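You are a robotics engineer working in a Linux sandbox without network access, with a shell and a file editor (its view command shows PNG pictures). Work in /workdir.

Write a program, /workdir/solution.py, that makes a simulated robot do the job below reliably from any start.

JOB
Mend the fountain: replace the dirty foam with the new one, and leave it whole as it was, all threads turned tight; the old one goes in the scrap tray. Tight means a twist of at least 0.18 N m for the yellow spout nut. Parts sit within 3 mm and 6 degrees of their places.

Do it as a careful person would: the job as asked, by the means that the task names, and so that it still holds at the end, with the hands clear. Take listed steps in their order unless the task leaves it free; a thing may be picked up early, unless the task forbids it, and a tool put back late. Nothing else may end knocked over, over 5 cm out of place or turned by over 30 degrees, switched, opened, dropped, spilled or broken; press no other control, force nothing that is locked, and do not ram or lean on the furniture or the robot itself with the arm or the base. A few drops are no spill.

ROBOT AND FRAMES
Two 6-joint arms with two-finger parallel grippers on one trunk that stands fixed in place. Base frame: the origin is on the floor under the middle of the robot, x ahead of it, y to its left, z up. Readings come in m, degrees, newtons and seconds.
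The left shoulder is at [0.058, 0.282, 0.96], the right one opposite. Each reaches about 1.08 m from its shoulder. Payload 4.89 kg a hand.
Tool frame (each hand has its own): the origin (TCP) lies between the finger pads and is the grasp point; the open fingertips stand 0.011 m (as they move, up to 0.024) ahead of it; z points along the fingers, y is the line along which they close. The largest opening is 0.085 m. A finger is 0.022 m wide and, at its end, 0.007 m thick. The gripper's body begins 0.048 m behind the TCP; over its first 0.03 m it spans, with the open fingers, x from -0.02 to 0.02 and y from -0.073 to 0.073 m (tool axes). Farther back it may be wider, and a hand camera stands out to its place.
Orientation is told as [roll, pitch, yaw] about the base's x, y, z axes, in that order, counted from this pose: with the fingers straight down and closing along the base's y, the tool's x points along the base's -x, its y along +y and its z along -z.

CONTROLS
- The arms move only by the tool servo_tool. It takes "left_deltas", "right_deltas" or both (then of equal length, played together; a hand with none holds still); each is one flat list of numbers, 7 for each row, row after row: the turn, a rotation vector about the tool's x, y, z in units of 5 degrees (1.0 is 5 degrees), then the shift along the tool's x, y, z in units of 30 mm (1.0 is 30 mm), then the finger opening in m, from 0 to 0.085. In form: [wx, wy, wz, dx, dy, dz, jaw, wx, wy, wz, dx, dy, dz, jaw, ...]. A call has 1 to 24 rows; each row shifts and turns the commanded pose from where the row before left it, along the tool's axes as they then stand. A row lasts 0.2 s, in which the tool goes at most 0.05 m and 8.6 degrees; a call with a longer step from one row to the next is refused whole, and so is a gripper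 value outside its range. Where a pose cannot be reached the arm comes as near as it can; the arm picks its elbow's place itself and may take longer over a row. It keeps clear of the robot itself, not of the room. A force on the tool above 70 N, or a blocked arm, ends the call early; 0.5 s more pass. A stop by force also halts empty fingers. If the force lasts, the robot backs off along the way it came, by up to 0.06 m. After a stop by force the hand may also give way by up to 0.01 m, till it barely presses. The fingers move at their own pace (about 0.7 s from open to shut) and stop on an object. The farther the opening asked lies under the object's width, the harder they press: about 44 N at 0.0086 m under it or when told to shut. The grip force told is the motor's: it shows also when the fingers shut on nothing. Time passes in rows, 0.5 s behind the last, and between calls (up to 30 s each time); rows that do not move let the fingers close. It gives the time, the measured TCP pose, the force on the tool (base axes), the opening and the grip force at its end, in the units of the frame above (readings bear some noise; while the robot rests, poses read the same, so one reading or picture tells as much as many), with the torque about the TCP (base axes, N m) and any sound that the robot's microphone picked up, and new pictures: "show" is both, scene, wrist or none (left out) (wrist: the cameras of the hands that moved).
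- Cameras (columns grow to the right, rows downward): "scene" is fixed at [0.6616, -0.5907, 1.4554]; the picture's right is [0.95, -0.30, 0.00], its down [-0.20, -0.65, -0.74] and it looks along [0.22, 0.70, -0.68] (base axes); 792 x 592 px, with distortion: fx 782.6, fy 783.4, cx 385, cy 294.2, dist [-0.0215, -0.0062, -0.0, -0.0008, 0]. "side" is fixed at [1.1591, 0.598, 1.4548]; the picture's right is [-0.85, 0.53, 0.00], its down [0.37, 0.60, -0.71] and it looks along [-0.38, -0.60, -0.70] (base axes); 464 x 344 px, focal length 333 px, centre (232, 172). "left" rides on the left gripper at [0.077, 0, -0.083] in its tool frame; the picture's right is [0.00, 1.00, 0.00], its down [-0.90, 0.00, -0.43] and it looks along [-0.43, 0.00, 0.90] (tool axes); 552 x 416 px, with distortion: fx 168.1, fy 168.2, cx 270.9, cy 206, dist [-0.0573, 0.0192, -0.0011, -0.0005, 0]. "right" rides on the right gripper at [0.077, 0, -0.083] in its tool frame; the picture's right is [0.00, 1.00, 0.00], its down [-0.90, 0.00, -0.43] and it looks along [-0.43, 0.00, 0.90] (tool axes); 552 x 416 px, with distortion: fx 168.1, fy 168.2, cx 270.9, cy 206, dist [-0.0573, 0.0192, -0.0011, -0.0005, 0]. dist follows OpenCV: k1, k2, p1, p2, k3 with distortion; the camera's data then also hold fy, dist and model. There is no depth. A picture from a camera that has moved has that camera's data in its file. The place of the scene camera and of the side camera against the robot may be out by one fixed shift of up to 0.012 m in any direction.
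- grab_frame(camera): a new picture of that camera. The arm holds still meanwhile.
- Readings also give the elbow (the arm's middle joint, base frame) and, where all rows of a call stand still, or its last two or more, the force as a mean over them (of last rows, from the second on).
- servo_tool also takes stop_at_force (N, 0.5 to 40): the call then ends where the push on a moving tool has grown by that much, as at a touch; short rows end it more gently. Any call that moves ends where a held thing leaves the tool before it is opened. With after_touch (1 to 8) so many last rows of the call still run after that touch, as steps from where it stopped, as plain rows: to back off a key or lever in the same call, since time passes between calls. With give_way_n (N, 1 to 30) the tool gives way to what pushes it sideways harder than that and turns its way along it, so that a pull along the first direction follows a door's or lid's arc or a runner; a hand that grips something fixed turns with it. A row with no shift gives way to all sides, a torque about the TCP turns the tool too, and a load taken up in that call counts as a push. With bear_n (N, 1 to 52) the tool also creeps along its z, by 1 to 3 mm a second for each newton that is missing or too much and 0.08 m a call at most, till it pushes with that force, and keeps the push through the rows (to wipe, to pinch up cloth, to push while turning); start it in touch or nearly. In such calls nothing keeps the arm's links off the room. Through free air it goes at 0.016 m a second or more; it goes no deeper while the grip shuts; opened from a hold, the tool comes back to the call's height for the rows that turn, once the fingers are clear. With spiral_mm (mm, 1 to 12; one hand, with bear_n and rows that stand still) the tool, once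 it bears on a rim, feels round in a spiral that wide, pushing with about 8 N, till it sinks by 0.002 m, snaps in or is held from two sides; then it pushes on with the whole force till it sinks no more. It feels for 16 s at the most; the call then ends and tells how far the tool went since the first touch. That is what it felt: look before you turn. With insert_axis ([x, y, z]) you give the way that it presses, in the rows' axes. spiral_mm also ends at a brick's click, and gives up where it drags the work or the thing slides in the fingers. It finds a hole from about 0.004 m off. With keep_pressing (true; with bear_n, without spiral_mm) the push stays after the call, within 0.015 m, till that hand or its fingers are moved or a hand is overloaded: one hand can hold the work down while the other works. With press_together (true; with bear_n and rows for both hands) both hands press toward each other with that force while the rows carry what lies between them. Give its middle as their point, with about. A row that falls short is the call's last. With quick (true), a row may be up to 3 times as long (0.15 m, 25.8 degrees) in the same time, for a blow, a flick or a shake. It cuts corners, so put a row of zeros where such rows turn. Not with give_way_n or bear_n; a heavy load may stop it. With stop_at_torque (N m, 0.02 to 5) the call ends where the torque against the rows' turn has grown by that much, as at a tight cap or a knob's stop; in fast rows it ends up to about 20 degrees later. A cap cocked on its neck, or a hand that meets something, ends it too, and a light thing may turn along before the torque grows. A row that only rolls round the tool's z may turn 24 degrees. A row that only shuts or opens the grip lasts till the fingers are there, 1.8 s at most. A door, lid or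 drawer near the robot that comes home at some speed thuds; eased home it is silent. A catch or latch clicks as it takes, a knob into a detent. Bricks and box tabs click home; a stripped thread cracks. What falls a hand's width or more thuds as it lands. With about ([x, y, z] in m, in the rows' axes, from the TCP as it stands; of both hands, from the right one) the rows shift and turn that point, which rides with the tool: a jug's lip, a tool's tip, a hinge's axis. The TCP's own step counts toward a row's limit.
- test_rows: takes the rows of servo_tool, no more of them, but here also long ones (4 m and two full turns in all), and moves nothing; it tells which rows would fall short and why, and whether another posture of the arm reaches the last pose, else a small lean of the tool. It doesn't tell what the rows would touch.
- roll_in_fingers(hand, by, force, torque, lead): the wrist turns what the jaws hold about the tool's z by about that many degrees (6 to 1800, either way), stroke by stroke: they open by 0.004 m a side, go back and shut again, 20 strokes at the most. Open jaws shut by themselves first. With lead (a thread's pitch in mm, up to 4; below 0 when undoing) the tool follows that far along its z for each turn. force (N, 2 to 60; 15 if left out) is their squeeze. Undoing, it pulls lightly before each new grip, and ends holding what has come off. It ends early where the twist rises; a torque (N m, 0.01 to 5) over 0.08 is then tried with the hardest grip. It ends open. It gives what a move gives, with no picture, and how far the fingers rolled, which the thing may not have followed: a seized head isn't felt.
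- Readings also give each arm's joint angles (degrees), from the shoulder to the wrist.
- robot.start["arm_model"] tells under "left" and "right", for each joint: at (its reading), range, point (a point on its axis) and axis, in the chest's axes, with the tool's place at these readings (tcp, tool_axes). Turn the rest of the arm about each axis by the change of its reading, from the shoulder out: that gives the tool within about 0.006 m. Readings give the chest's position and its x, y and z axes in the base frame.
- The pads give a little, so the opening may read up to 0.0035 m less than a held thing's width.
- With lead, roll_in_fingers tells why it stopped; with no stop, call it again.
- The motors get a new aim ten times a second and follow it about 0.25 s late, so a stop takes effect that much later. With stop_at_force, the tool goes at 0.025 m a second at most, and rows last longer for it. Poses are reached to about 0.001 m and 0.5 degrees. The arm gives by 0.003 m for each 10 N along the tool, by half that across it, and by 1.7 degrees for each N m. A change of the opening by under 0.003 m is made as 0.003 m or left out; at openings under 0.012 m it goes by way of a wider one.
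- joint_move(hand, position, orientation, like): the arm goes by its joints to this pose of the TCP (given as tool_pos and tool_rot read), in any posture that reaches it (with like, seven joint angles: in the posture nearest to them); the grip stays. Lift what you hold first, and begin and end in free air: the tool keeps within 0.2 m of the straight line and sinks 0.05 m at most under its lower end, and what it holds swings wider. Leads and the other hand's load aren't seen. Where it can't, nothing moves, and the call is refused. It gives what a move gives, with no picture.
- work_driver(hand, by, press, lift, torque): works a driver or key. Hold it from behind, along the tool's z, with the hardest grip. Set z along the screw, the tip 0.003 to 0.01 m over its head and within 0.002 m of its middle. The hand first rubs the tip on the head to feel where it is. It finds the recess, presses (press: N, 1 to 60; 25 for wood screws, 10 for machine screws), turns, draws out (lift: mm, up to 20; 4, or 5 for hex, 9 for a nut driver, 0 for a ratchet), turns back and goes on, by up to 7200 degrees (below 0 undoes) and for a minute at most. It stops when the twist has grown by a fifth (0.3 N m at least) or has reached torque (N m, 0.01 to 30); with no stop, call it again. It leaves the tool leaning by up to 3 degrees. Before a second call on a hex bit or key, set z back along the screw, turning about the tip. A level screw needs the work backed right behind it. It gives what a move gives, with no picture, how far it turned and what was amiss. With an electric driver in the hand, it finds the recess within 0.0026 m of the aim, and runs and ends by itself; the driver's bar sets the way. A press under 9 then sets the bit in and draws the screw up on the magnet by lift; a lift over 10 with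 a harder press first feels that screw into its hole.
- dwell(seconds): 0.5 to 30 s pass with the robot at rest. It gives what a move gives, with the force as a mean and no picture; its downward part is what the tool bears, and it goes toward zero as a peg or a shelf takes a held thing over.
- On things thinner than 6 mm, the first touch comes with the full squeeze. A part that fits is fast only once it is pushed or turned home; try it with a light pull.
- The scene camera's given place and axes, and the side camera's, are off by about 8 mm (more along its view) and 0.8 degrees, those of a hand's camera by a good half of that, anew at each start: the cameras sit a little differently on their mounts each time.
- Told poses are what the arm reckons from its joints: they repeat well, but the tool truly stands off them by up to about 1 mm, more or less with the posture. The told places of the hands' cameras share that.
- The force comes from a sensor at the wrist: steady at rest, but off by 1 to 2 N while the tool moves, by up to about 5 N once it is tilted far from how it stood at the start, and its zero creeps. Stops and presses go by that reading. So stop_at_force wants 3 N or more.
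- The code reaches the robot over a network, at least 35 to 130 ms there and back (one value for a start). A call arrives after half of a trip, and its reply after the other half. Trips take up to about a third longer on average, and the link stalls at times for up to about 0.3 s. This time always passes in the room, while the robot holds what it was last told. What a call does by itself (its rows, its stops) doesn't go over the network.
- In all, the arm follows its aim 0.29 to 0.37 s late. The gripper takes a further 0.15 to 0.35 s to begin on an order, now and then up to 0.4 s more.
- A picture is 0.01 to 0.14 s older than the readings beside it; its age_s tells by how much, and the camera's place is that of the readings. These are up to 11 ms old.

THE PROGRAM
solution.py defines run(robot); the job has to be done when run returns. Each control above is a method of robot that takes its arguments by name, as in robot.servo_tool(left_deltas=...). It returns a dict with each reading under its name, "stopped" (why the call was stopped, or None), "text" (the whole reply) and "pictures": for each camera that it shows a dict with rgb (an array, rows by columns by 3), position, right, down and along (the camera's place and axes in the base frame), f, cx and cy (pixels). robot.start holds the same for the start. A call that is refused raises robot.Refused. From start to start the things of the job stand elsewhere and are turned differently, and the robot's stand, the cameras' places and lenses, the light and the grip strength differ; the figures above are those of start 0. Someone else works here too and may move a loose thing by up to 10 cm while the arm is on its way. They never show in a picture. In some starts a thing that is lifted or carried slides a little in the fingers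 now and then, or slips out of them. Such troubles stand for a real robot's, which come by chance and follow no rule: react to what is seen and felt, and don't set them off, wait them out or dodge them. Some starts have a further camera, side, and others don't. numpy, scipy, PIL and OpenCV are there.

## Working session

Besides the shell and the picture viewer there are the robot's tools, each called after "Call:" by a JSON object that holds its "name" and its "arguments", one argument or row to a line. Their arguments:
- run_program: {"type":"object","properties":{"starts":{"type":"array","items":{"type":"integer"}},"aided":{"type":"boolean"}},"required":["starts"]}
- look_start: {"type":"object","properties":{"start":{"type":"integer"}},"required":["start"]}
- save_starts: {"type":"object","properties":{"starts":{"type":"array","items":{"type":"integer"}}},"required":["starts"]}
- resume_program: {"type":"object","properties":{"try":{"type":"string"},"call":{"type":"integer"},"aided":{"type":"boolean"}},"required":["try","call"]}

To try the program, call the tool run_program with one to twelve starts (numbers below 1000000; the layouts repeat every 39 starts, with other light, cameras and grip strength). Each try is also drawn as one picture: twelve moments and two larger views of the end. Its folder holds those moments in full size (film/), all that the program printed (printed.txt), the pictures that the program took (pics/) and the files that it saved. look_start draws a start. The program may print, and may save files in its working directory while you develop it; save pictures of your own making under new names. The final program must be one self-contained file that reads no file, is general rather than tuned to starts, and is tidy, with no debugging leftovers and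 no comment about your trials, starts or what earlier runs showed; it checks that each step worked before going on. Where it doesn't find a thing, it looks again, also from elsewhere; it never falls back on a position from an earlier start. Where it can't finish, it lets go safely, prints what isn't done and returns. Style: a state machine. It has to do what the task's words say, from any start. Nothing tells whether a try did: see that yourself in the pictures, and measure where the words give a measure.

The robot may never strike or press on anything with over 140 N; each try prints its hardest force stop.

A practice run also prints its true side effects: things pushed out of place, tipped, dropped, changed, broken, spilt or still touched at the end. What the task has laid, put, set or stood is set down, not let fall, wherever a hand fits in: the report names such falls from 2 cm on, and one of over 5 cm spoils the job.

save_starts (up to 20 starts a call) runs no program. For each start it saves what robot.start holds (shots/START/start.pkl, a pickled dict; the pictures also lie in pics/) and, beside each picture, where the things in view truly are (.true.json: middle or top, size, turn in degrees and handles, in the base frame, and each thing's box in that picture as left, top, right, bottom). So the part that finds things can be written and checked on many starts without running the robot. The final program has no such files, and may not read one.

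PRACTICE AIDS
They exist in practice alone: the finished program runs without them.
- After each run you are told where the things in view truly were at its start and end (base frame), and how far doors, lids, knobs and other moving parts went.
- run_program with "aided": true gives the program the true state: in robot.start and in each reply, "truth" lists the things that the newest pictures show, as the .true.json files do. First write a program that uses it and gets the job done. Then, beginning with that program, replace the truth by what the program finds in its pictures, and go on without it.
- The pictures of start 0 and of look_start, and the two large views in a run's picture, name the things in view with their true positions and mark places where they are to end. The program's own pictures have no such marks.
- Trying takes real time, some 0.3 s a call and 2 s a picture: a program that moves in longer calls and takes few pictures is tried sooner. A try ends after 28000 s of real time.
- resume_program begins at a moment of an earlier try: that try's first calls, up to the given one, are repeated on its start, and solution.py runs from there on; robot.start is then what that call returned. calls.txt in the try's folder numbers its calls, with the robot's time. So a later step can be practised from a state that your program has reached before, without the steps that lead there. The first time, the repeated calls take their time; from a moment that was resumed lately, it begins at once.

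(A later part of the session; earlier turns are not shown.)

Call:
{"name": "run_program", "arguments": {
  "starts": [5000,5011,5022,5033,5044,5055,5066,5077,5088,5099,5110,5121]
}}

```text
start 5000: the program ran to its end; ended at 648 s after 359 calls; force stops 0; side effects: none; picture: runs/034_start5000/film.png
truly, at the start (base frame, m): dog fountain bowl middle [0.815, 0.207, 0.806], turned -117.0 degrees; new foam middle [0.758, 0.016, 0.754], turned 111.0 degrees; white strainer cage middle [0.815, 0.207, 0.787], turned -117.0 degrees; cream drinking dish middle [0.815, 0.207, 0.842], turned -117.0 degrees; yellow spout nut middle [0.815, 0.207, 0.872], turned -117.0 degrees; dirty foam middle [0.815, 0.207, 0.784], turned -117.0 degrees; scrap tray top [0.915, -0.16, 0.744], turned -90.0 degrees
truly, at the end (base frame, m): dog fountain bowl middle [0.815, 0.207, 0.806], turned -117.0 degrees; new foam middle [0.816, 0.207, 0.784], turned 126.0 degrees; white strainer cage middle [0.816, 0.206, 0.787], turned -117.0 degrees; black carbon cartridge middle [0.816, 0.207, 0.816], turned -118.0 degrees; cream drinking dish middle [0.816, 0.206, 0.842], turned -119.0 degrees; yellow spout nut middle [0.815, 0.207, 0.872], turned -27.0 degrees; dirty foam middle [0.915, -0.159, 0.758], turned -139.0 degrees; scrap tray top [0.915, -0.16, 0.744], turned -90.0 degrees
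The spout nut is turned tight to 0.27 N m.
The fountain is whole, and the dirty foam is in the tray.

start 5011: the program ran to its end; ended at 688 s after 374 calls; force stops 0; side effects: none; picture: runs/034_start5011/film.png
truly, at the start (base frame, m): dog fountain bowl middle [0.866, 0.104, 0.806], turned -99.0 degrees; new foam middle [0.955, 0.315, 0.754], turned -44.0 degrees; white strainer cage middle [0.866, 0.104, 0.787], turned -99.0 degrees; black carbon cartridge middle [0.866, 0.104, 0.816], turned -99.0 degrees; cream drinking dish middle [0.866, 0.104, 0.842], turned -99.0 degrees; yellow spout nut middle [0.866, 0.104, 0.872], turned -99.0 degrees; dirty foam middle [0.866, 0.104, 0.784], turned -99.0 degrees; scrap tray top [0.965, -0.11, 0.744], turned -90.0 degrees
truly, at the end (base frame, m): dog fountain bowl middle [0.865, 0.105, 0.806], turned -100.0 degrees; new foam middle [0.865, 0.105, 0.784], turned -60.0 degrees; white strainer cage middle [0.865, 0.105, 0.787], turned -104.0 degrees; black carbon cartridge middle [0.866, 0.105, 0.816], turned -106.0 degrees; cream drinking dish middle [0.866, 0.105, 0.842], turned -101.0 degrees; yellow spout nut middle [0.865, 0.105, 0.872], turned -14.0 degrees; dirty foam middle [0.966, -0.107, 0.758], turned -119.0 degrees; scrap tray top [0.965, -0.11, 0.744], turned -90.0 degrees
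pick: the dirty foam has been moved
The spout nut is turned tight to 0.31 N m.
The fountain is whole, and the dirty foam is in the tray.

start 5022: the program ran to its end; ended at 648 s after 348 calls; force stops 0; side effects: none; picture: runs/034_start5022/film.png
truly, at the start (base frame, m): dog fountain bowl middle [0.892, 0.181, 0.806], turned -124.0 degrees; new foam middle [0.676, 0.015, 0.754], turned 113.0 degrees; white strainer cage middle [0.892, 0.181, 0.787], turned -124.0 degrees; black carbon cartridge middle [0.892, 0.181, 0.816], turned -124.0 degrees; cream drinking dish middle [0.892, 0.181, 0.842], turned -124.0 degrees; yellow spout nut middle [0.892, 0.181, 0.872], turned -124.0 degrees; dirty foam middle [0.892, 0.181, 0.784], turned -124.0 degrees; scrap tray top [0.811, -0.103, 0.744], turned 88.0 degrees; scrap tray middle [0.811, -0.103, 0.75], turned 88.0 degrees
truly, at the end (base frame, m): dog fountain bowl middle [0.892, 0.182, 0.806], turned -123.0 degrees; new foam middle [0.892, 0.182, 0.784], turned 128.0 degrees; white strainer cage middle [0.892, 0.182, 0.787], turned -123.0 degrees; black carbon cartridge middle [0.891, 0.181, 0.816], turned -124.0 degrees; cream drinking dish middle [0.892, 0.182, 0.842], turned -124.0 degrees; yellow spout nut middle [0.892, 0.182, 0.872], turned -41.0 degrees; dirty foam middle [0.812, -0.102, 0.758], turned -141.0 degrees; scrap tray top [0.811, -0.103, 0.744], turned 88.0 degrees
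The spout nut is turned tight to 0.26 N m.
The fountain is whole, and the dirty foam is in the tray.

start 5033: the program ran to its end; ended at 698 s after 360 calls; force stops 0; side effects: none; picture: runs/034_start5033/film.png
truly, at the start (base frame, m): dog fountain bowl middle [0.853, 0.164, 0.806], turned -89.0 degrees; new foam middle [0.822, -0.038, 0.754], turned 33.0 degrees; white strainer cage middle [0.853, 0.164, 0.787], turned -89.0 degrees; black carbon cartridge middle [0.853, 0.164, 0.816], turned -89.0 degrees; cream drinking dish middle [0.853, 0.164, 0.842], turned -89.0 degrees; yellow spout nut middle [0.853, 0.164, 0.872], turned -89.0 degrees; dirty foam middle [0.853, 0.164, 0.784], turned -89.0 degrees; scrap tray top [0.965, -0.11, 0.744], turned -90.0 degrees
truly, at the end (base frame, m): dog fountain bowl middle [0.853, 0.164, 0.806], turned -89.0 degrees; new foam middle [0.854, 0.164, 0.784], turned 43.0 degrees; white strainer cage middle [0.854, 0.165, 0.787], turned -90.0 degrees; black carbon cartridge middle [0.853, 0.164, 0.816], turned -96.0 degrees; cream drinking dish middle [0.853, 0.165, 0.842], turned -95.0 degrees; yellow spout nut middle [0.853, 0.164, 0.872], turned -1.0 degrees; dirty foam middle [0.968, -0.11, 0.758], turned -108.0 degrees; scrap tray top [0.965, -0.11, 0.744], turned -90.0 degrees
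The spout nut is turned tight to 0.27 N m.
The fountain is whole, and the dirty foam is in the tray.

start 5044: the program ran to its end; ended at 638 s after 346 calls; force stops 0; side effects: none; picture: runs/034_start5044/film.png
truly, at the start (base frame, m): dog fountain bowl middle [0.812, 0.238, 0.806], turned -34.0 degrees; new foam middle [0.701, -0.047, 0.754], turned 127.0 degrees; white strainer cage middle [0.812, 0.238, 0.787], turned -34.0 degrees; black carbon cartridge middle [0.812, 0.238, 0.816], turned -34.0 degrees; cream drinking dish middle [0.812, 0.238, 0.842], turned -34.0 degrees; yellow spout nut middle [0.812, 0.238, 0.872], turned -34.0 degrees; dirty foam middle [0.812, 0.238, 0.784], turned -34.0 degrees; scrap tray top [0.811, 0.008, 0.744], turned 8.0 degrees; scrap tray middle [0.811, 0.008, 0.75], turned 8.0 degrees
truly, at the end (base frame, m): dog fountain bowl middle [0.812, 0.238, 0.806], turned -34.0 degrees; new foam middle [0.812, 0.238, 0.784], turned 151.0 degrees; white strainer cage middle [0.812, 0.238, 0.787], turned -48.0 degrees; black carbon cartridge middle [0.811, 0.237, 0.816], turned -34.0 degrees; cream drinking dish middle [0.813, 0.238, 0.842], turned -35.0 degrees; yellow spout nut middle [0.812, 0.238, 0.872], turned 61.0 degrees; dirty foam middle [0.811, 0.011, 0.758], turned -44.0 degrees; scrap tray top [0.811, 0.008, 0.744], turned 8.0 degrees
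pick: the new foam has been moved
pick: the new foam has been moved
The spout nut is turned tight to 0.28 N m.
The fountain is whole, and the dirty foam is in the tray.

start 5055: the program ran to its end; ended at 684 s after 357 calls; force stops 0; side effects: none; picture: runs/034_start5055/film.png
truly, at the start (base frame, m): dog fountain bowl middle [0.852, 0.161, 0.806], turned -145.0 degrees; new foam middle [0.881, -0.004, 0.754], turned 88.0 degrees; white strainer cage middle [0.852, 0.161, 0.787], turned -145.0 degrees; black carbon cartridge middle [0.852, 0.161, 0.816], turned -145.0 degrees; cream drinking dish middle [0.852, 0.161, 0.842], turned -145.0 degrees; yellow spout nut middle [0.852, 0.161, 0.872], turned -145.0 degrees; dirty foam middle [0.852, 0.161, 0.784], turned -145.0 degrees; scrap tray top [0.965, -0.11, 0.744], turned -90.0 degrees
truly, at the end (base frame, m): dog fountain bowl middle [0.853, 0.16, 0.806], turned -145.0 degrees; new foam middle [0.853, 0.159, 0.784], turned 103.0 degrees; white strainer cage middle [0.853, 0.16, 0.787], turned -144.0 degrees; black carbon cartridge middle [0.852, 0.159, 0.816], turned -146.0 degrees; cream drinking dish middle [0.853, 0.159, 0.842], turned -147.0 degrees; yellow spout nut middle [0.853, 0.16, 0.872], turned -52.0 degrees; dirty foam middle [0.963, -0.108, 0.758], turned -166.0 degrees; scrap tray top [0.965, -0.11, 0.744], turned -90.0 degrees
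The spout nut is turned tight to 0.31 N m.
The fountain is whole, and the dirty foam is in the tray.

start 5066: the program ran to its end; ended at 684 s after 360 calls; force stops 0; side effects: none; picture: runs/034_start5066/film.png
truly, at the start (base frame, m): dog fountain bowl middle [0.816, 0.212, 0.806], turned -27.0 degrees; new foam middle [0.905, -0.003, 0.754], turned 90.0 degrees; white strainer cage middle [0.816, 0.212, 0.787], turned -27.0 degrees; black carbon cartridge middle [0.816, 0.212, 0.816], turned -27.0 degrees; cream drinking dish middle [0.816, 0.212, 0.842], turned -27.0 degrees; yellow spout nut middle [0.816, 0.212, 0.872], turned -27.0 degrees; dirty foam middle [0.816, 0.212, 0.784], turned -27.0 degrees; scrap tray top [0.915, -0.16, 0.744], turned -90.0 degrees; scrap tray middle [0.915, -0.16, 0.75], turned -90.0 degrees
truly, at the end (base frame, m): dog fountain bowl middle [0.816, 0.212, 0.806], turned -27.0 degrees; new foam middle [0.816, 0.212, 0.784], turned 103.0 degrees; white strainer cage middle [0.817, 0.211, 0.787], turned -29.0 degrees; black carbon cartridge middle [0.817, 0.212, 0.816], turned -30.0 degrees; cream drinking dish middle [0.817, 0.212, 0.842], turned -30.0 degrees; yellow spout nut middle [0.816, 0.212, 0.872], turned 67.0 degrees; dirty foam middle [0.914, -0.158, 0.758], turned -57.0 degrees; scrap tray top [0.915, -0.16, 0.744], turned -90.0 degrees
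The spout nut is turned tight to 0.29 N m.
The fountain is whole, and the dirty foam is in the tray.

start 5077: the program ran to its end; ended at 728 s after 408 calls; force stops 0; side effects: none; picture: runs/034_start5077/film.png
truly, at the start (base frame, m): dog fountain bowl middle [0.901, 0.127, 0.806], turned -77.0 degrees; new foam middle [0.786, -0.028, 0.754], turned -132.0 degrees; white strainer cage middle [0.901, 0.127, 0.787], turned -77.0 degrees; cream drinking dish middle [0.901, 0.127, 0.842], turned -77.0 degrees; yellow spout nut middle [0.901, 0.127, 0.872], turned -77.0 degrees; dirty foam middle [0.901, 0.127, 0.784], turned -77.0 degrees; scrap tray top [0.965, -0.11, 0.744], turned -90.0 degrees
truly, at the end (base frame, m): dog fountain bowl middle [0.901, 0.126, 0.806], turned -77.0 degrees; new foam middle [0.9, 0.127, 0.784], turned -108.0 degrees; white strainer cage middle [0.9, 0.126, 0.787], turned -77.0 degrees; black carbon cartridge middle [0.9, 0.126, 0.816], turned -49.0 degrees; cream drinking dish middle [0.901, 0.127, 0.842], turned -78.0 degrees; yellow spout nut middle [0.901, 0.126, 0.872], turned 15.0 degrees; dirty foam middle [0.967, -0.11, 0.758], turned -91.0 degrees; scrap tray top [0.965, -0.11, 0.744], turned -90.0 degrees
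pick: the cage has been moved
lift: the left arm stopped: stopped in row 8 (left hand): the held thing left the tool; the commanded pose is now the measured one
The spout nut is turned tight to 0.27 N m.
The fountain is whole, and the dirty foam is in the tray.

start 5088: the program ran to its end; ended at 704 s after 368 calls; force stops 0; side effects: none; picture: runs/034_start5088/film.png
truly, at the start (base frame, m): dog fountain bowl middle [0.861, 0.168, 0.806], turned -70.0 degrees; new foam middle [0.662, 0.052, 0.754], turned 11.0 degrees; white strainer cage middle [0.861, 0.168, 0.787], turned -70.0 degrees; cream drinking dish middle [0.861, 0.168, 0.842], turned -70.0 degrees; yellow spout nut middle [0.861, 0.168, 0.872], turned -70.0 degrees; dirty foam middle [0.861, 0.168, 0.784], turned -70.0 degrees; scrap tray top [0.915, -0.06, 0.744], turned -90.0 degrees
truly, at the end (base frame, m): dog fountain bowl middle [0.861, 0.168, 0.806], turned -70.0 degrees; new foam middle [0.862, 0.168, 0.784], turned 29.0 degrees; white strainer cage middle [0.862, 0.168, 0.787], turned -70.0 degrees; black carbon cartridge middle [0.861, 0.167, 0.816], turned -72.0 degrees; cream drinking dish middle [0.861, 0.169, 0.842], turned -72.0 degrees; yellow spout nut middle [0.861, 0.168, 0.872], turned 22.0 degrees; dirty foam middle [0.913, -0.06, 0.758], turned -83.0 degrees; scrap tray top [0.915, -0.06, 0.744], turned -90.0 degrees
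park: the new foam has to be taken anew
The spout nut is turned tight to 0.29 N m.
The fountain is whole, and the dirty foam is in the tray.

start 5099: the program ran to its end; ended at 661 s after 340 calls; force stops 0; side effects: none; picture: runs/034_start5099/film.png
truly, at the start (base frame, m): dog fountain bowl middle [0.863, 0.168, 0.806], turned -73.0 degrees; new foam middle [0.94, -0.005, 0.754], turned -16.0 degrees; white strainer cage middle [0.863, 0.168, 0.787], turned -73.0 degrees; black carbon cartridge middle [0.863, 0.168, 0.816], turned -73.0 degrees; cream drinking dish middle [0.863, 0.168, 0.842], turned -73.0 degrees; yellow spout nut middle [0.863, 0.168, 0.872], turned -73.0 degrees; dirty foam middle [0.863, 0.168, 0.784], turned -73.0 degrees; scrap tray top [0.834, -0.139, 0.744], turned 84.0 degrees; scrap tray middle [0.834, -0.139, 0.75], turned 84.0 degrees
truly, at the end (base frame, m): dog fountain bowl middle [0.863, 0.167, 0.806], turned -73.0 degrees; new foam middle [0.862, 0.167, 0.784], turned -4.0 degrees; white strainer cage middle [0.862, 0.167, 0.787], turned -72.0 degrees; black carbon cartridge middle [0.863, 0.166, 0.816], turned -73.0 degrees; cream drinking dish middle [0.863, 0.167, 0.842], turned -74.0 degrees; yellow spout nut middle [0.863, 0.167, 0.872], turned 24.0 degrees; dirty foam middle [0.835, -0.14, 0.758], turned -89.0 degrees; scrap tray top [0.834, -0.139, 0.744], turned 84.0 degrees
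The spout nut is turned tight to 0.28 N m.
The fountain is whole, and the dirty foam is in the tray.

start 5110: the program ran to its end; ended at 648 s after 350 calls; force stops 0; side effects: none; picture: runs/034_start5110/film.png
truly, at the start (base frame, m): dog fountain bowl middle [0.867, 0.287, 0.806], turned -136.0 degrees; new foam middle [0.707, -0.005, 0.754], turned -157.0 degrees; white strainer cage middle [0.867, 0.287, 0.787], turned -136.0 degrees; black carbon cartridge middle [0.867, 0.287, 0.816], turned -136.0 degrees; cream drinking dish middle [0.867, 0.287, 0.842], turned -136.0 degrees; yellow spout nut middle [0.867, 0.287, 0.872], turned -136.0 degrees; dirty foam middle [0.867, 0.287, 0.784], turned -136.0 degrees; scrap tray top [0.813, 0.061, 0.744], turned -1.0 degrees; scrap tray middle [0.813, 0.061, 0.75], turned -1.0 degrees
truly, at the end (base frame, m): dog fountain bowl middle [0.867, 0.288, 0.806], turned -136.0 degrees; new foam middle [0.867, 0.288, 0.784], turned -71.0 degrees; white strainer cage middle [0.868, 0.288, 0.787], turned -134.0 degrees; black carbon cartridge middle [0.868, 0.287, 0.816], turned -131.0 degrees; cream drinking dish middle [0.867, 0.288, 0.842], turned -137.0 degrees; yellow spout nut middle [0.867, 0.288, 0.872], turned -47.0 degrees; dirty foam middle [0.815, 0.059, 0.758], turned -151.0 degrees; scrap tray top [0.813, 0.061, 0.744], turned -1.0 degrees
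pick: the cartridge has been moved
The spout nut is turned tight to 0.32 N m.
The fountain is whole, and the dirty foam is in the tray.

start 5121: the program ran to its end; ended at 692 s after 362 calls; force stops 0; side effects: none; picture: runs/034_start5121/film.png
truly, at the start (base frame, m): dog fountain bowl middle [0.837, 0.245, 0.806], turned -75.0 degrees; new foam middle [0.772, -0.028, 0.754], turned -133.0 degrees; white strainer cage middle [0.837, 0.245, 0.787], turned -75.0 degrees; black carbon cartridge middle [0.837, 0.245, 0.816], turned -75.0 degrees; cream drinking dish middle [0.837, 0.245, 0.842], turned -75.0 degrees; yellow spout nut middle [0.837, 0.245, 0.872], turned -75.0 degrees; dirty foam middle [0.837, 0.245, 0.784], turned -75.0 degrees; scrap tray top [0.915, -0.16, 0.744], turned -90.0 degrees; scrap tray middle [0.915, -0.16, 0.75], turned -90.0 degrees
truly, at the end (base frame, m): dog fountain bowl middle [0.837, 0.245, 0.806], turned -75.0 degrees; new foam middle [0.837, 0.244, 0.784], turned -108.0 degrees; white strainer cage middle [0.836, 0.244, 0.787], turned -74.0 degrees; black carbon cartridge middle [0.837, 0.245, 0.816], turned -75.0 degrees; cream drinking dish middle [0.837, 0.245, 0.842], turned -76.0 degrees; yellow spout nut middle [0.837, 0.245, 0.872], turned 18.0 degrees; dirty foam middle [0.917, -0.161, 0.758], turned -109.0 degrees; scrap tray top [0.915, -0.16, 0.744], turned -90.0 degrees
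The spout nut is turned tight to 0.27 N m.
The fountain is whole, and the dirty foam is in the tray.
```

View /workdir/runs/034_start5077/film.png

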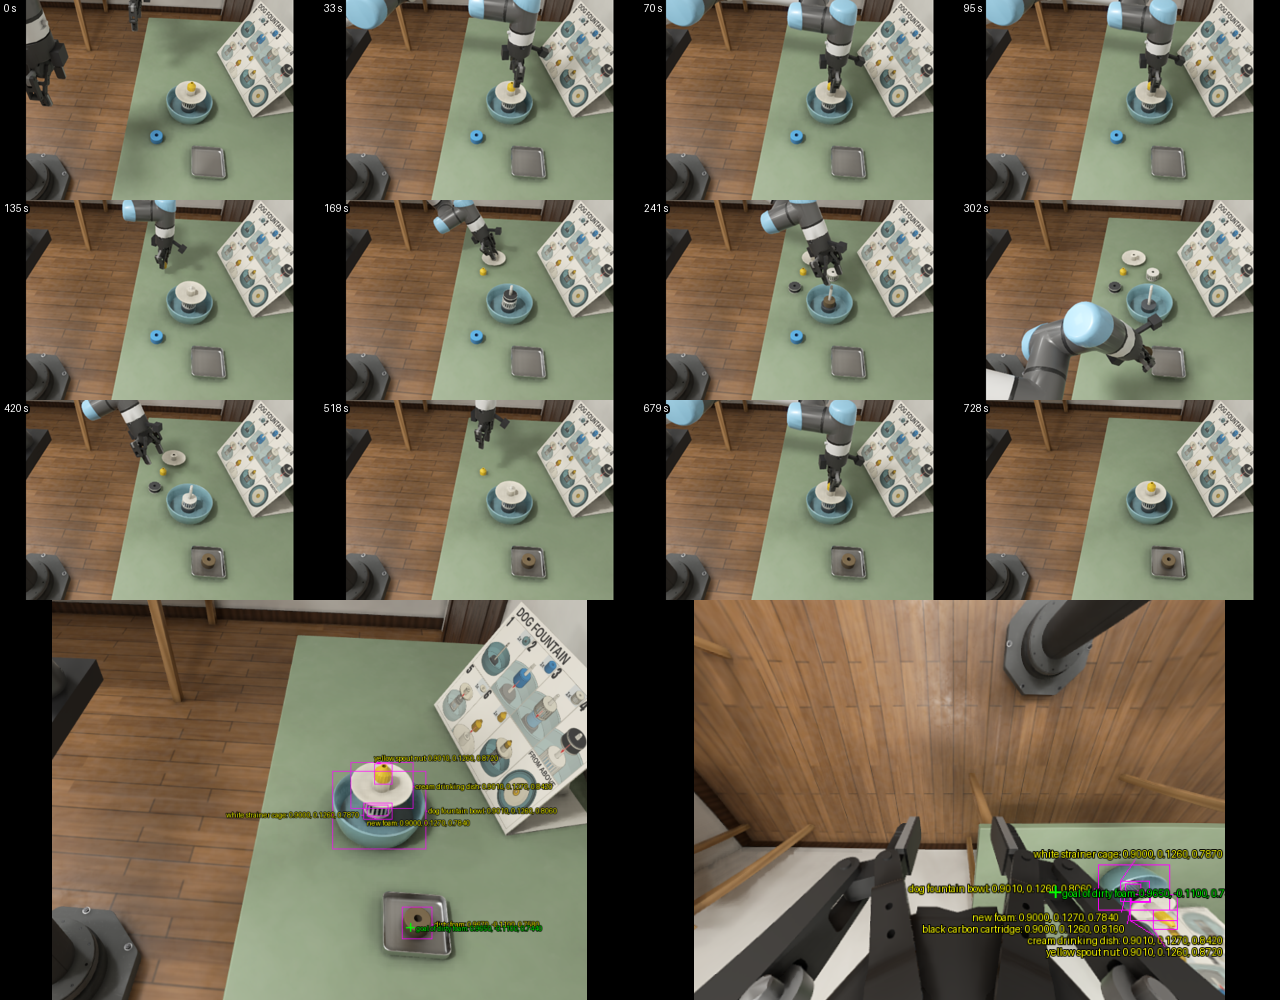

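```bash
cd /workdir; ls runs/034_start5077 runs/034_start5077/film; cat runs/034_start5077/printed.txt; cmp solution.py runs/034_start5077/solution.py && echo same
```

```text
runs/034_start5077:
calls.txt
film
film.png
pics
printed.txt
solution.py

runs/034_start5077/film:
00_0s.png
01_33s.png
02_70s.png
03_95s.png
04_135s.png
05_169s.png
06_241s.png
07_302s.png
08_420s.png
09_518s.png
10_679s.png
11_728s.png
pick: the cage has been moved
lift: the left arm stopped: stopped in row 8 (left hand): the held thing left the tool; the commanded pose is now the measured one
The spout nut is turned tight to 0.27 N m.
The fountain is whole, and the dirty foam is in the tray.
same
```

Call:
{"name": "run_program", "arguments": {
  "starts": [6001,6014,6028,6042,6056,6070,6084,6098,6112,6126,6141,6155]
}}

```text
start 6001: the program ran to its end; ended at 762 s after 414 calls; force stops 0; side effects: none; picture: runs/035_start6001/film.png
truly, at the start (base frame, m): dog fountain bowl middle [0.827, 0.141, 0.806], turned -102.0 degrees; new foam middle [0.807, -0.122, 0.754], turned 3.0 degrees; white strainer cage middle [0.827, 0.141, 0.787], turned -102.0 degrees; black carbon cartridge middle [0.827, 0.141, 0.816], turned -102.0 degrees; cream drinking dish middle [0.827, 0.141, 0.842], turned -102.0 degrees; yellow spout nut middle [0.827, 0.141, 0.872], turned -102.0 degrees; dirty foam middle [0.827, 0.141, 0.784], turned -102.0 degrees; scrap tray top [0.915, -0.26, 0.744], turned -90.0 degrees; scrap tray middle [0.915, -0.26, 0.75], turned -90.0 degrees
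truly, at the end (base frame, m): dog fountain bowl middle [0.827, 0.14, 0.806], turned -102.0 degrees; new foam middle [0.827, 0.14, 0.784], turned 25.0 degrees; white strainer cage middle [0.827, 0.141, 0.787], turned -103.0 degrees; black carbon cartridge middle [0.826, 0.14, 0.816], turned -104.0 degrees; cream drinking dish middle [0.827, 0.14, 0.842], turned -103.0 degrees; yellow spout nut middle [0.827, 0.14, 0.872], turned -13.0 degrees; dirty foam middle [0.916, -0.261, 0.758], turned -137.0 degrees; scrap tray top [0.915, -0.26, 0.744], turned -90.0 degrees
park: the new foam has to be taken anew
The spout nut is turned tight to 0.30 N m.
The fountain is whole, and the dirty foam is in the tray.

start 6014: the program ran to its end; ended at 681 s after 378 calls; force stops 0; side effects: none; picture: runs/035_start6014/film.png
truly, at the start (base frame, m): dog fountain bowl middle [0.815, 0.207, 0.806], turned -117.0 degrees; new foam middle [0.758, 0.016, 0.754], turned 111.0 degrees; white strainer cage middle [0.815, 0.207, 0.787], turned -117.0 degrees; black carbon cartridge middle [0.815, 0.207, 0.816], turned -117.0 degrees; cream drinking dish middle [0.815, 0.207, 0.842], turned -117.0 degrees; yellow spout nut middle [0.815, 0.207, 0.872], turned -117.0 degrees; dirty foam middle [0.815, 0.207, 0.784], turned -117.0 degrees; scrap tray top [0.915, -0.16, 0.744], turned -90.0 degrees
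truly, at the end (base frame, m): dog fountain bowl middle [0.815, 0.207, 0.806], turned -117.0 degrees; new foam middle [0.815, 0.207, 0.784], turned 126.0 degrees; white strainer cage middle [0.816, 0.207, 0.787], turned -118.0 degrees; black carbon cartridge middle [0.815, 0.208, 0.816], turned -114.0 degrees; cream drinking dish middle [0.816, 0.208, 0.842], turned -118.0 degrees; yellow spout nut middle [0.815, 0.207, 0.872], turned -26.0 degrees; dirty foam middle [0.913, -0.159, 0.758], turned -143.0 degrees; scrap tray top [0.915, -0.16, 0.744], turned -90.0 degrees
park: the cartridge has to be taken anew
The spout nut is turned tight to 0.27 N m.
The fountain is whole, and the dirty foam is in the tray.

start 6028: the program ran to its end; ended at 733 s after 389 calls; force stops 0; side effects: none; picture: runs/035_start6028/film.png
truly, at the start (base frame, m): dog fountain bowl middle [0.861, 0.27, 0.806], turned -88.0 degrees; new foam middle [0.832, 0.03, 0.754], turned 179.0 degrees; white strainer cage middle [0.861, 0.27, 0.787], turned -88.0 degrees; black carbon cartridge middle [0.861, 0.27, 0.816], turned -88.0 degrees; cream drinking dish middle [0.861, 0.27, 0.842], turned -88.0 degrees; yellow spout nut middle [0.861, 0.27, 0.872], turned -88.0 degrees; dirty foam middle [0.861, 0.27, 0.784], turned -88.0 degrees; scrap tray top [0.965, -0.11, 0.744], turned -90.0 degrees
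truly, at the end (base frame, m): dog fountain bowl middle [0.861, 0.27, 0.806], turned -88.0 degrees; new foam middle [0.861, 0.27, 0.784], turned -171.0 degrees; white strainer cage middle [0.862, 0.269, 0.787], turned -92.0 degrees; black carbon cartridge middle [0.861, 0.269, 0.816], turned -93.0 degrees; cream drinking dish middle [0.862, 0.269, 0.842], turned -97.0 degrees; yellow spout nut middle [0.861, 0.27, 0.872], turned 0.0 degrees; dirty foam middle [0.964, -0.111, 0.758], turned -118.0 degrees; scrap tray top [0.965, -0.11, 0.744], turned -90.0 degrees
lift: the left arm stopped: stopped in row 6 (left hand): the held thing left the tool; the commanded pose is now the measured one
The spout nut is turned tight to 0.27 N m.
The fountain is whole, and the dirty foam is in the tray.

start 6042: the program ran to its end; ended at 697 s after 379 calls; force stops 0; side effects: none; picture: runs/035_start6042/film.png
truly, at the start (base frame, m): dog fountain bowl middle [0.835, 0.006, 0.806], turned -111.0 degrees; new foam middle [0.731, -0.204, 0.754], turned -87.0 degrees; white strainer cage middle [0.835, 0.006, 0.787], turned -111.0 degrees; black carbon cartridge middle [0.835, 0.006, 0.816], turned -111.0 degrees; cream drinking dish middle [0.835, 0.006, 0.842], turned -111.0 degrees; yellow spout nut middle [0.835, 0.006, 0.872], turned -111.0 degrees; dirty foam middle [0.835, 0.006, 0.784], turned -111.0 degrees; scrap tray top [0.915, -0.26, 0.744], turned -90.0 degrees
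truly, at the end (base frame, m): dog fountain bowl middle [0.835, 0.006, 0.806], turned -111.0 degrees; new foam middle [0.836, 0.006, 0.784], turned -78.0 degrees; white strainer cage middle [0.836, 0.006, 0.787], turned -114.0 degrees; black carbon cartridge middle [0.836, 0.007, 0.816], turned -114.0 degrees; cream drinking dish middle [0.836, 0.006, 0.842], turned -113.0 degrees; yellow spout nut middle [0.835, 0.006, 0.872], turned -18.0 degrees; dirty foam middle [0.917, -0.258, 0.758], turned -129.0 degrees; scrap tray top [0.915, -0.26, 0.744], turned -90.0 degrees
pick: the new foam has been moved
pick: the new foam has been moved
The spout nut is turned tight to 0.29 N m.
The fountain is whole, and the dirty foam is in the tray.

start 6056: the program ran to its end; ended at 646 s after 349 calls; force stops 0; side effects: none; picture: runs/035_start6056/film.png
truly, at the start (base frame, m): dog fountain bowl middle [0.921, 0.222, 0.806], turned -82.0 degrees; new foam middle [0.78, 0.138, 0.754], turned -6.0 degrees; white strainer cage middle [0.921, 0.222, 0.787], turned -82.0 degrees; cream drinking dish middle [0.921, 0.222, 0.842], turned -82.0 degrees; yellow spout nut middle [0.921, 0.222, 0.872], turned -82.0 degrees; dirty foam middle [0.921, 0.222, 0.784], turned -82.0 degrees; scrap tray top [0.858, 0.028, 0.744], turned -92.0 degrees; scrap tray middle [0.858, 0.028, 0.75], turned -92.0 degrees
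truly, at the end (base frame, m): dog fountain bowl middle [0.921, 0.221, 0.806], turned -83.0 degrees; new foam middle [0.921, 0.222, 0.784], turned 7.0 degrees; white strainer cage middle [0.922, 0.222, 0.787], turned -83.0 degrees; black carbon cartridge middle [0.921, 0.221, 0.816], turned -84.0 degrees; cream drinking dish middle [0.922, 0.221, 0.842], turned -84.0 degrees; yellow spout nut middle [0.921, 0.221, 0.872], turned -1.0 degrees; dirty foam middle [0.858, 0.03, 0.758], turned -94.0 degrees; scrap tray top [0.858, 0.028, 0.744], turned -92.0 degrees
The spout nut is turned tight to 0.27 N m.
The fountain is whole, and the dirty foam is in the tray.

start 6070: the program ran to its end; ended at 702 s after 378 calls; force stops 0; side effects: none; picture: runs/035_start6070/film.png
truly, at the start (base frame, m): dog fountain bowl middle [0.909, 0.166, 0.806], turned -139.0 degrees; new foam middle [0.849, -0.076, 0.754], turned -79.0 degrees; white strainer cage middle [0.909, 0.166, 0.787], turned -139.0 degrees; black carbon cartridge middle [0.909, 0.166, 0.816], turned -139.0 degrees; cream drinking dish middle [0.909, 0.166, 0.842], turned -139.0 degrees; yellow spout nut middle [0.909, 0.166, 0.872], turned -139.0 degrees; dirty foam middle [0.909, 0.166, 0.784], turned -139.0 degrees; scrap tray top [0.965, -0.11, 0.744], turned -90.0 degrees
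truly, at the end (base frame, m): dog fountain bowl middle [0.91, 0.166, 0.806], turned -139.0 degrees; new foam middle [0.909, 0.166, 0.784], turned -70.0 degrees; white strainer cage middle [0.91, 0.166, 0.787], turned -141.0 degrees; black carbon cartridge middle [0.909, 0.166, 0.816], turned -140.0 degrees; cream drinking dish middle [0.91, 0.166, 0.842], turned -140.0 degrees; yellow spout nut middle [0.91, 0.166, 0.872], turned -40.0 degrees; dirty foam middle [0.967, -0.112, 0.758], turned -167.0 degrees; scrap tray top [0.965, -0.11, 0.744], turned -90.0 degrees
park: the dirty foam has to be taken anew
The spout nut is turned tight to 0.27 N m.
The fountain is whole, and the dirty foam is in the tray.

start 6084: the program ran to its end; ended at 2056 s after 1004 calls; force stops 0; side effects: none; picture: runs/035_start6084/film.png
truly, at the start (base frame, m): dog fountain bowl middle [0.757, 0.059, 0.806], turned -96.0 degrees; new foam middle [0.934, 0.197, 0.754], turned 178.0 degrees; white strainer cage middle [0.757, 0.059, 0.787], turned -96.0 degrees; black carbon cartridge middle [0.757, 0.059, 0.816], turned -96.0 degrees; cream drinking dish middle [0.757, 0.059, 0.842], turned -96.0 degrees; yellow spout nut middle [0.757, 0.059, 0.872], turned -96.0 degrees; dirty foam middle [0.757, 0.059, 0.784], turned -96.0 degrees; scrap tray top [0.915, -0.16, 0.744], turned -90.0 degrees; scrap tray middle [0.915, -0.16, 0.75], turned -90.0 degrees
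truly, at the end (base frame, m): dog fountain bowl middle [0.757, 0.059, 0.806], turned -96.0 degrees; new foam middle [0.934, 0.197, 0.754], turned 178.0 degrees; white strainer cage middle [0.875, 0.419, 0.757], turned -68.0 degrees; black carbon cartridge middle [0.875, 0.299, 0.751], turned -77.0 degrees; cream drinking dish middle [0.74, 0.36, 0.755], turned -72.0 degrees; yellow spout nut middle [0.785, 0.254, 0.755], turned 19.0 degrees; dirty foam middle [0.755, -0.128, 0.754], turned -107.0 degrees; scrap tray top [0.915, -0.16, 0.744], turned -90.0 degrees
pick: the dirty foam has been moved
park: the dirty foam has to be taken anew
park: the dirty foam has to be taken anew
park: the dirty foam has to be taken anew
park: the dirty foam has to be taken anew
park: the dirty foam has to be taken anew
park: the dirty foam has to be taken anew
park: the dirty foam has to be taken anew
park: the dirty foam has to be taken anew
park: the dirty foam has to be taken anew
park: the dirty foam has to be taken anew
park: the dirty foam has to be taken anew
park: the dirty foam has to be taken anew
park: the dirty foam has to be taken anew
park: the dirty foam has to be taken anew
park: the dirty foam has to be taken anew
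park: the dirty foam has to be taken anew
park: the dirty foam has to be taken anew
park: the dirty foam has to be taken anew
park: the dirty foam has to be taken anew
park: the dirty foam has to be taken anew
park: the dirty foam has to be taken anew
park: the dirty foam has to be taken anew
park: the dirty foam has to be taken anew
park: the dirty foam has to be taken anew
park: the dirty foam has to be taken anew
park: the dirty foam has to be taken anew
park: the dirty foam has to be taken anew
park: the dirty foam has to be taken anew
park: the dirty foam has to be taken anew
Not done: the new foam is not in place; the cage is not in place; the cartridge is not in place; the dish is not in place; the spout nut is not in place; the dirty foam is not in the tray; the spout nut is not tight

start 6098: the program ran to its end; ended at 674 s after 360 calls; force stops 0; side effects: none; picture: runs/035_start6098/film.png
truly, at the start (base frame, m): dog fountain bowl middle [0.876, 0.216, 0.806], turned -109.0 degrees; new foam middle [0.852, 0.03, 0.754], turned 35.0 degrees; white strainer cage middle [0.876, 0.216, 0.787], turned -109.0 degrees; black carbon cartridge middle [0.876, 0.216, 0.816], turned -109.0 degrees; cream drinking dish middle [0.876, 0.216, 0.842], turned -109.0 degrees; yellow spout nut middle [0.876, 0.216, 0.872], turned -109.0 degrees; dirty foam middle [0.876, 0.216, 0.784], turned -109.0 degrees; scrap tray top [0.965, -0.16, 0.744], turned -90.0 degrees
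truly, at the end (base frame, m): dog fountain bowl middle [0.876, 0.216, 0.806], turned -109.0 degrees; new foam middle [0.875, 0.216, 0.784], turned 44.0 degrees; white strainer cage middle [0.875, 0.216, 0.787], turned -109.0 degrees; black carbon cartridge middle [0.875, 0.216, 0.816], turned -109.0 degrees; cream drinking dish middle [0.876, 0.216, 0.842], turned -111.0 degrees; yellow spout nut middle [0.876, 0.216, 0.872], turned -19.0 degrees; dirty foam middle [0.966, -0.161, 0.758], turned -135.0 degrees; scrap tray top [0.965, -0.16, 0.744], turned -90.0 degrees
The spout nut is turned tight to 0.30 N m.
The fountain is whole, and the dirty foam is in the tray.

start 6112: the program ran to its end; ended at 702 s after 391 calls; force stops 0; side effects: none; picture: runs/035_start6112/film.png
truly, at the start (base frame, m): dog fountain bowl middle [0.896, 0.285, 0.806], turned -57.0 degrees; new foam middle [0.841, 0.106, 0.754], turned 59.0 degrees; white strainer cage middle [0.896, 0.285, 0.787], turned -57.0 degrees; cream drinking dish middle [0.896, 0.285, 0.842], turned -57.0 degrees; yellow spout nut middle [0.896, 0.285, 0.872], turned -57.0 degrees; dirty foam middle [0.896, 0.285, 0.784], turned -57.0 degrees; scrap tray top [0.965, -0.06, 0.744], turned -90.0 degrees
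truly, at the end (base frame, m): dog fountain bowl middle [0.895, 0.285, 0.806], turned -57.0 degrees; new foam middle [0.895, 0.285, 0.784], turned 74.0 degrees; white strainer cage middle [0.895, 0.284, 0.787], turned -57.0 degrees; black carbon cartridge middle [0.895, 0.284, 0.816], turned -60.0 degrees; cream drinking dish middle [0.896, 0.284, 0.842], turned -59.0 degrees; yellow spout nut middle [0.895, 0.285, 0.872], turned 36.0 degrees; dirty foam middle [0.968, -0.059, 0.758], turned -88.0 degrees; scrap tray top [0.965, -0.06, 0.744], turned -90.0 degrees
park: the spout nut has to be taken anew
The spout nut is turned tight to 0.31 N m.
The fountain is whole, and the dirty foam is in the tray.

start 6126: the program ran to its end; ended at 719 s after 365 calls; force stops 0; side effects: none; picture: runs/035_start6126/film.png
truly, at the start (base frame, m): dog fountain bowl middle [0.842, -0.029, 0.806], turned -118.0 degrees; new foam middle [0.8, -0.242, 0.754], turned -8.0 degrees; white strainer cage middle [0.842, -0.029, 0.787], turned -118.0 degrees; black carbon cartridge middle [0.842, -0.029, 0.816], turned -118.0 degrees; cream drinking dish middle [0.842, -0.029, 0.842], turned -118.0 degrees; yellow spout nut middle [0.842, -0.029, 0.872], turned -118.0 degrees; dirty foam middle [0.842, -0.029, 0.784], turned -118.0 degrees; scrap tray top [0.915, -0.26, 0.744], turned -90.0 degrees
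truly, at the end (base frame, m): dog fountain bowl middle [0.839, -0.029, 0.806], turned -117.0 degrees; new foam middle [0.839, -0.029, 0.784], turned 77.0 degrees; white strainer cage middle [0.838, -0.029, 0.787], turned -101.0 degrees; black carbon cartridge middle [0.838, -0.028, 0.816], turned -115.0 degrees; cream drinking dish middle [0.839, -0.029, 0.842], turned -118.0 degrees; yellow spout nut middle [0.839, -0.029, 0.872], turned -21.0 degrees; dirty foam middle [0.914, -0.262, 0.758], turned -130.0 degrees; scrap tray top [0.915, -0.26, 0.744], turned -90.0 degrees
lift: the right arm stopped: stopped in row 7 (right hand): the held thing left the tool; the commanded pose is now the measured one
The spout nut is turned tight to 0.26 N m.
The fountain is whole, and the dirty foam is in the tray.

start 6141: the program ran to its end; ended at 654 s after 335 calls; force stops 0; side effects: none; picture: runs/035_start6141/film.png
truly, at the start (base frame, m): dog fountain bowl middle [0.861, 0.168, 0.806], turned -70.0 degrees; new foam middle [0.662, 0.052, 0.754], turned 11.0 degrees; white strainer cage middle [0.861, 0.168, 0.787], turned -70.0 degrees; black carbon cartridge middle [0.861, 0.168, 0.816], turned -70.0 degrees; cream drinking dish middle [0.861, 0.168, 0.842], turned -70.0 degrees; yellow spout nut middle [0.861, 0.168, 0.872], turned -70.0 degrees; dirty foam middle [0.861, 0.168, 0.784], turned -70.0 degrees; scrap tray top [0.915, -0.06, 0.744], turned -90.0 degrees
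truly, at the end (base frame, m): dog fountain bowl middle [0.861, 0.167, 0.806], turned -70.0 degrees; new foam middle [0.861, 0.168, 0.784], turned 24.0 degrees; white strainer cage middle [0.862, 0.168, 0.787], turned -70.0 degrees; black carbon cartridge middle [0.862, 0.168, 0.816], turned -71.0 degrees; cream drinking dish middle [0.862, 0.167, 0.842], turned -71.0 degrees; yellow spout nut middle [0.861, 0.167, 0.872], turned 25.0 degrees; dirty foam middle [0.917, -0.06, 0.758], turned -83.0 degrees; scrap tray top [0.915, -0.06, 0.744], turned -90.0 degrees
The spout nut is turned tight to 0.27 N m.
The fountain is whole, and the dirty foam is in the tray.

start 6155: the program ran to its end; ended at 725 s after 401 calls; force stops 0; side effects: none; picture: runs/035_start6155/film.png
truly, at the start (base frame, m): dog fountain bowl middle [0.792, 0.166, 0.806], turned -150.0 degrees; new foam middle [0.745, -0.074, 0.754], turned 100.0 degrees; white strainer cage middle [0.792, 0.166, 0.787], turned -150.0 degrees; black carbon cartridge middle [0.792, 0.166, 0.816], turned -150.0 degrees; cream drinking dish middle [0.792, 0.166, 0.842], turned -150.0 degrees; yellow spout nut middle [0.792, 0.166, 0.872], turned -150.0 degrees; dirty foam middle [0.792, 0.166, 0.784], turned -150.0 degrees; scrap tray top [0.915, -0.21, 0.744], turned -90.0 degrees
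truly, at the end (base frame, m): dog fountain bowl middle [0.792, 0.166, 0.806], turned -150.0 degrees; new foam middle [0.793, 0.166, 0.784], turned 90.0 degrees; white strainer cage middle [0.792, 0.167, 0.787], turned -150.0 degrees; black carbon cartridge middle [0.792, 0.166, 0.816], turned -151.0 degrees; cream drinking dish middle [0.793, 0.167, 0.842], turned -151.0 degrees; yellow spout nut middle [0.792, 0.166, 0.872], turned -46.0 degrees; dirty foam middle [0.915, -0.211, 0.758], turned -168.0 degrees; scrap tray top [0.915, -0.21, 0.744], turned -90.0 degrees
mount: the left arm stopped: stopped in row 4 (left hand): the held thing left the tool; the commanded pose is now the measured one
The spout nut is turned tight to 0.28 N m.
The fountain is whole, and the dirty foam is in the tray.
```

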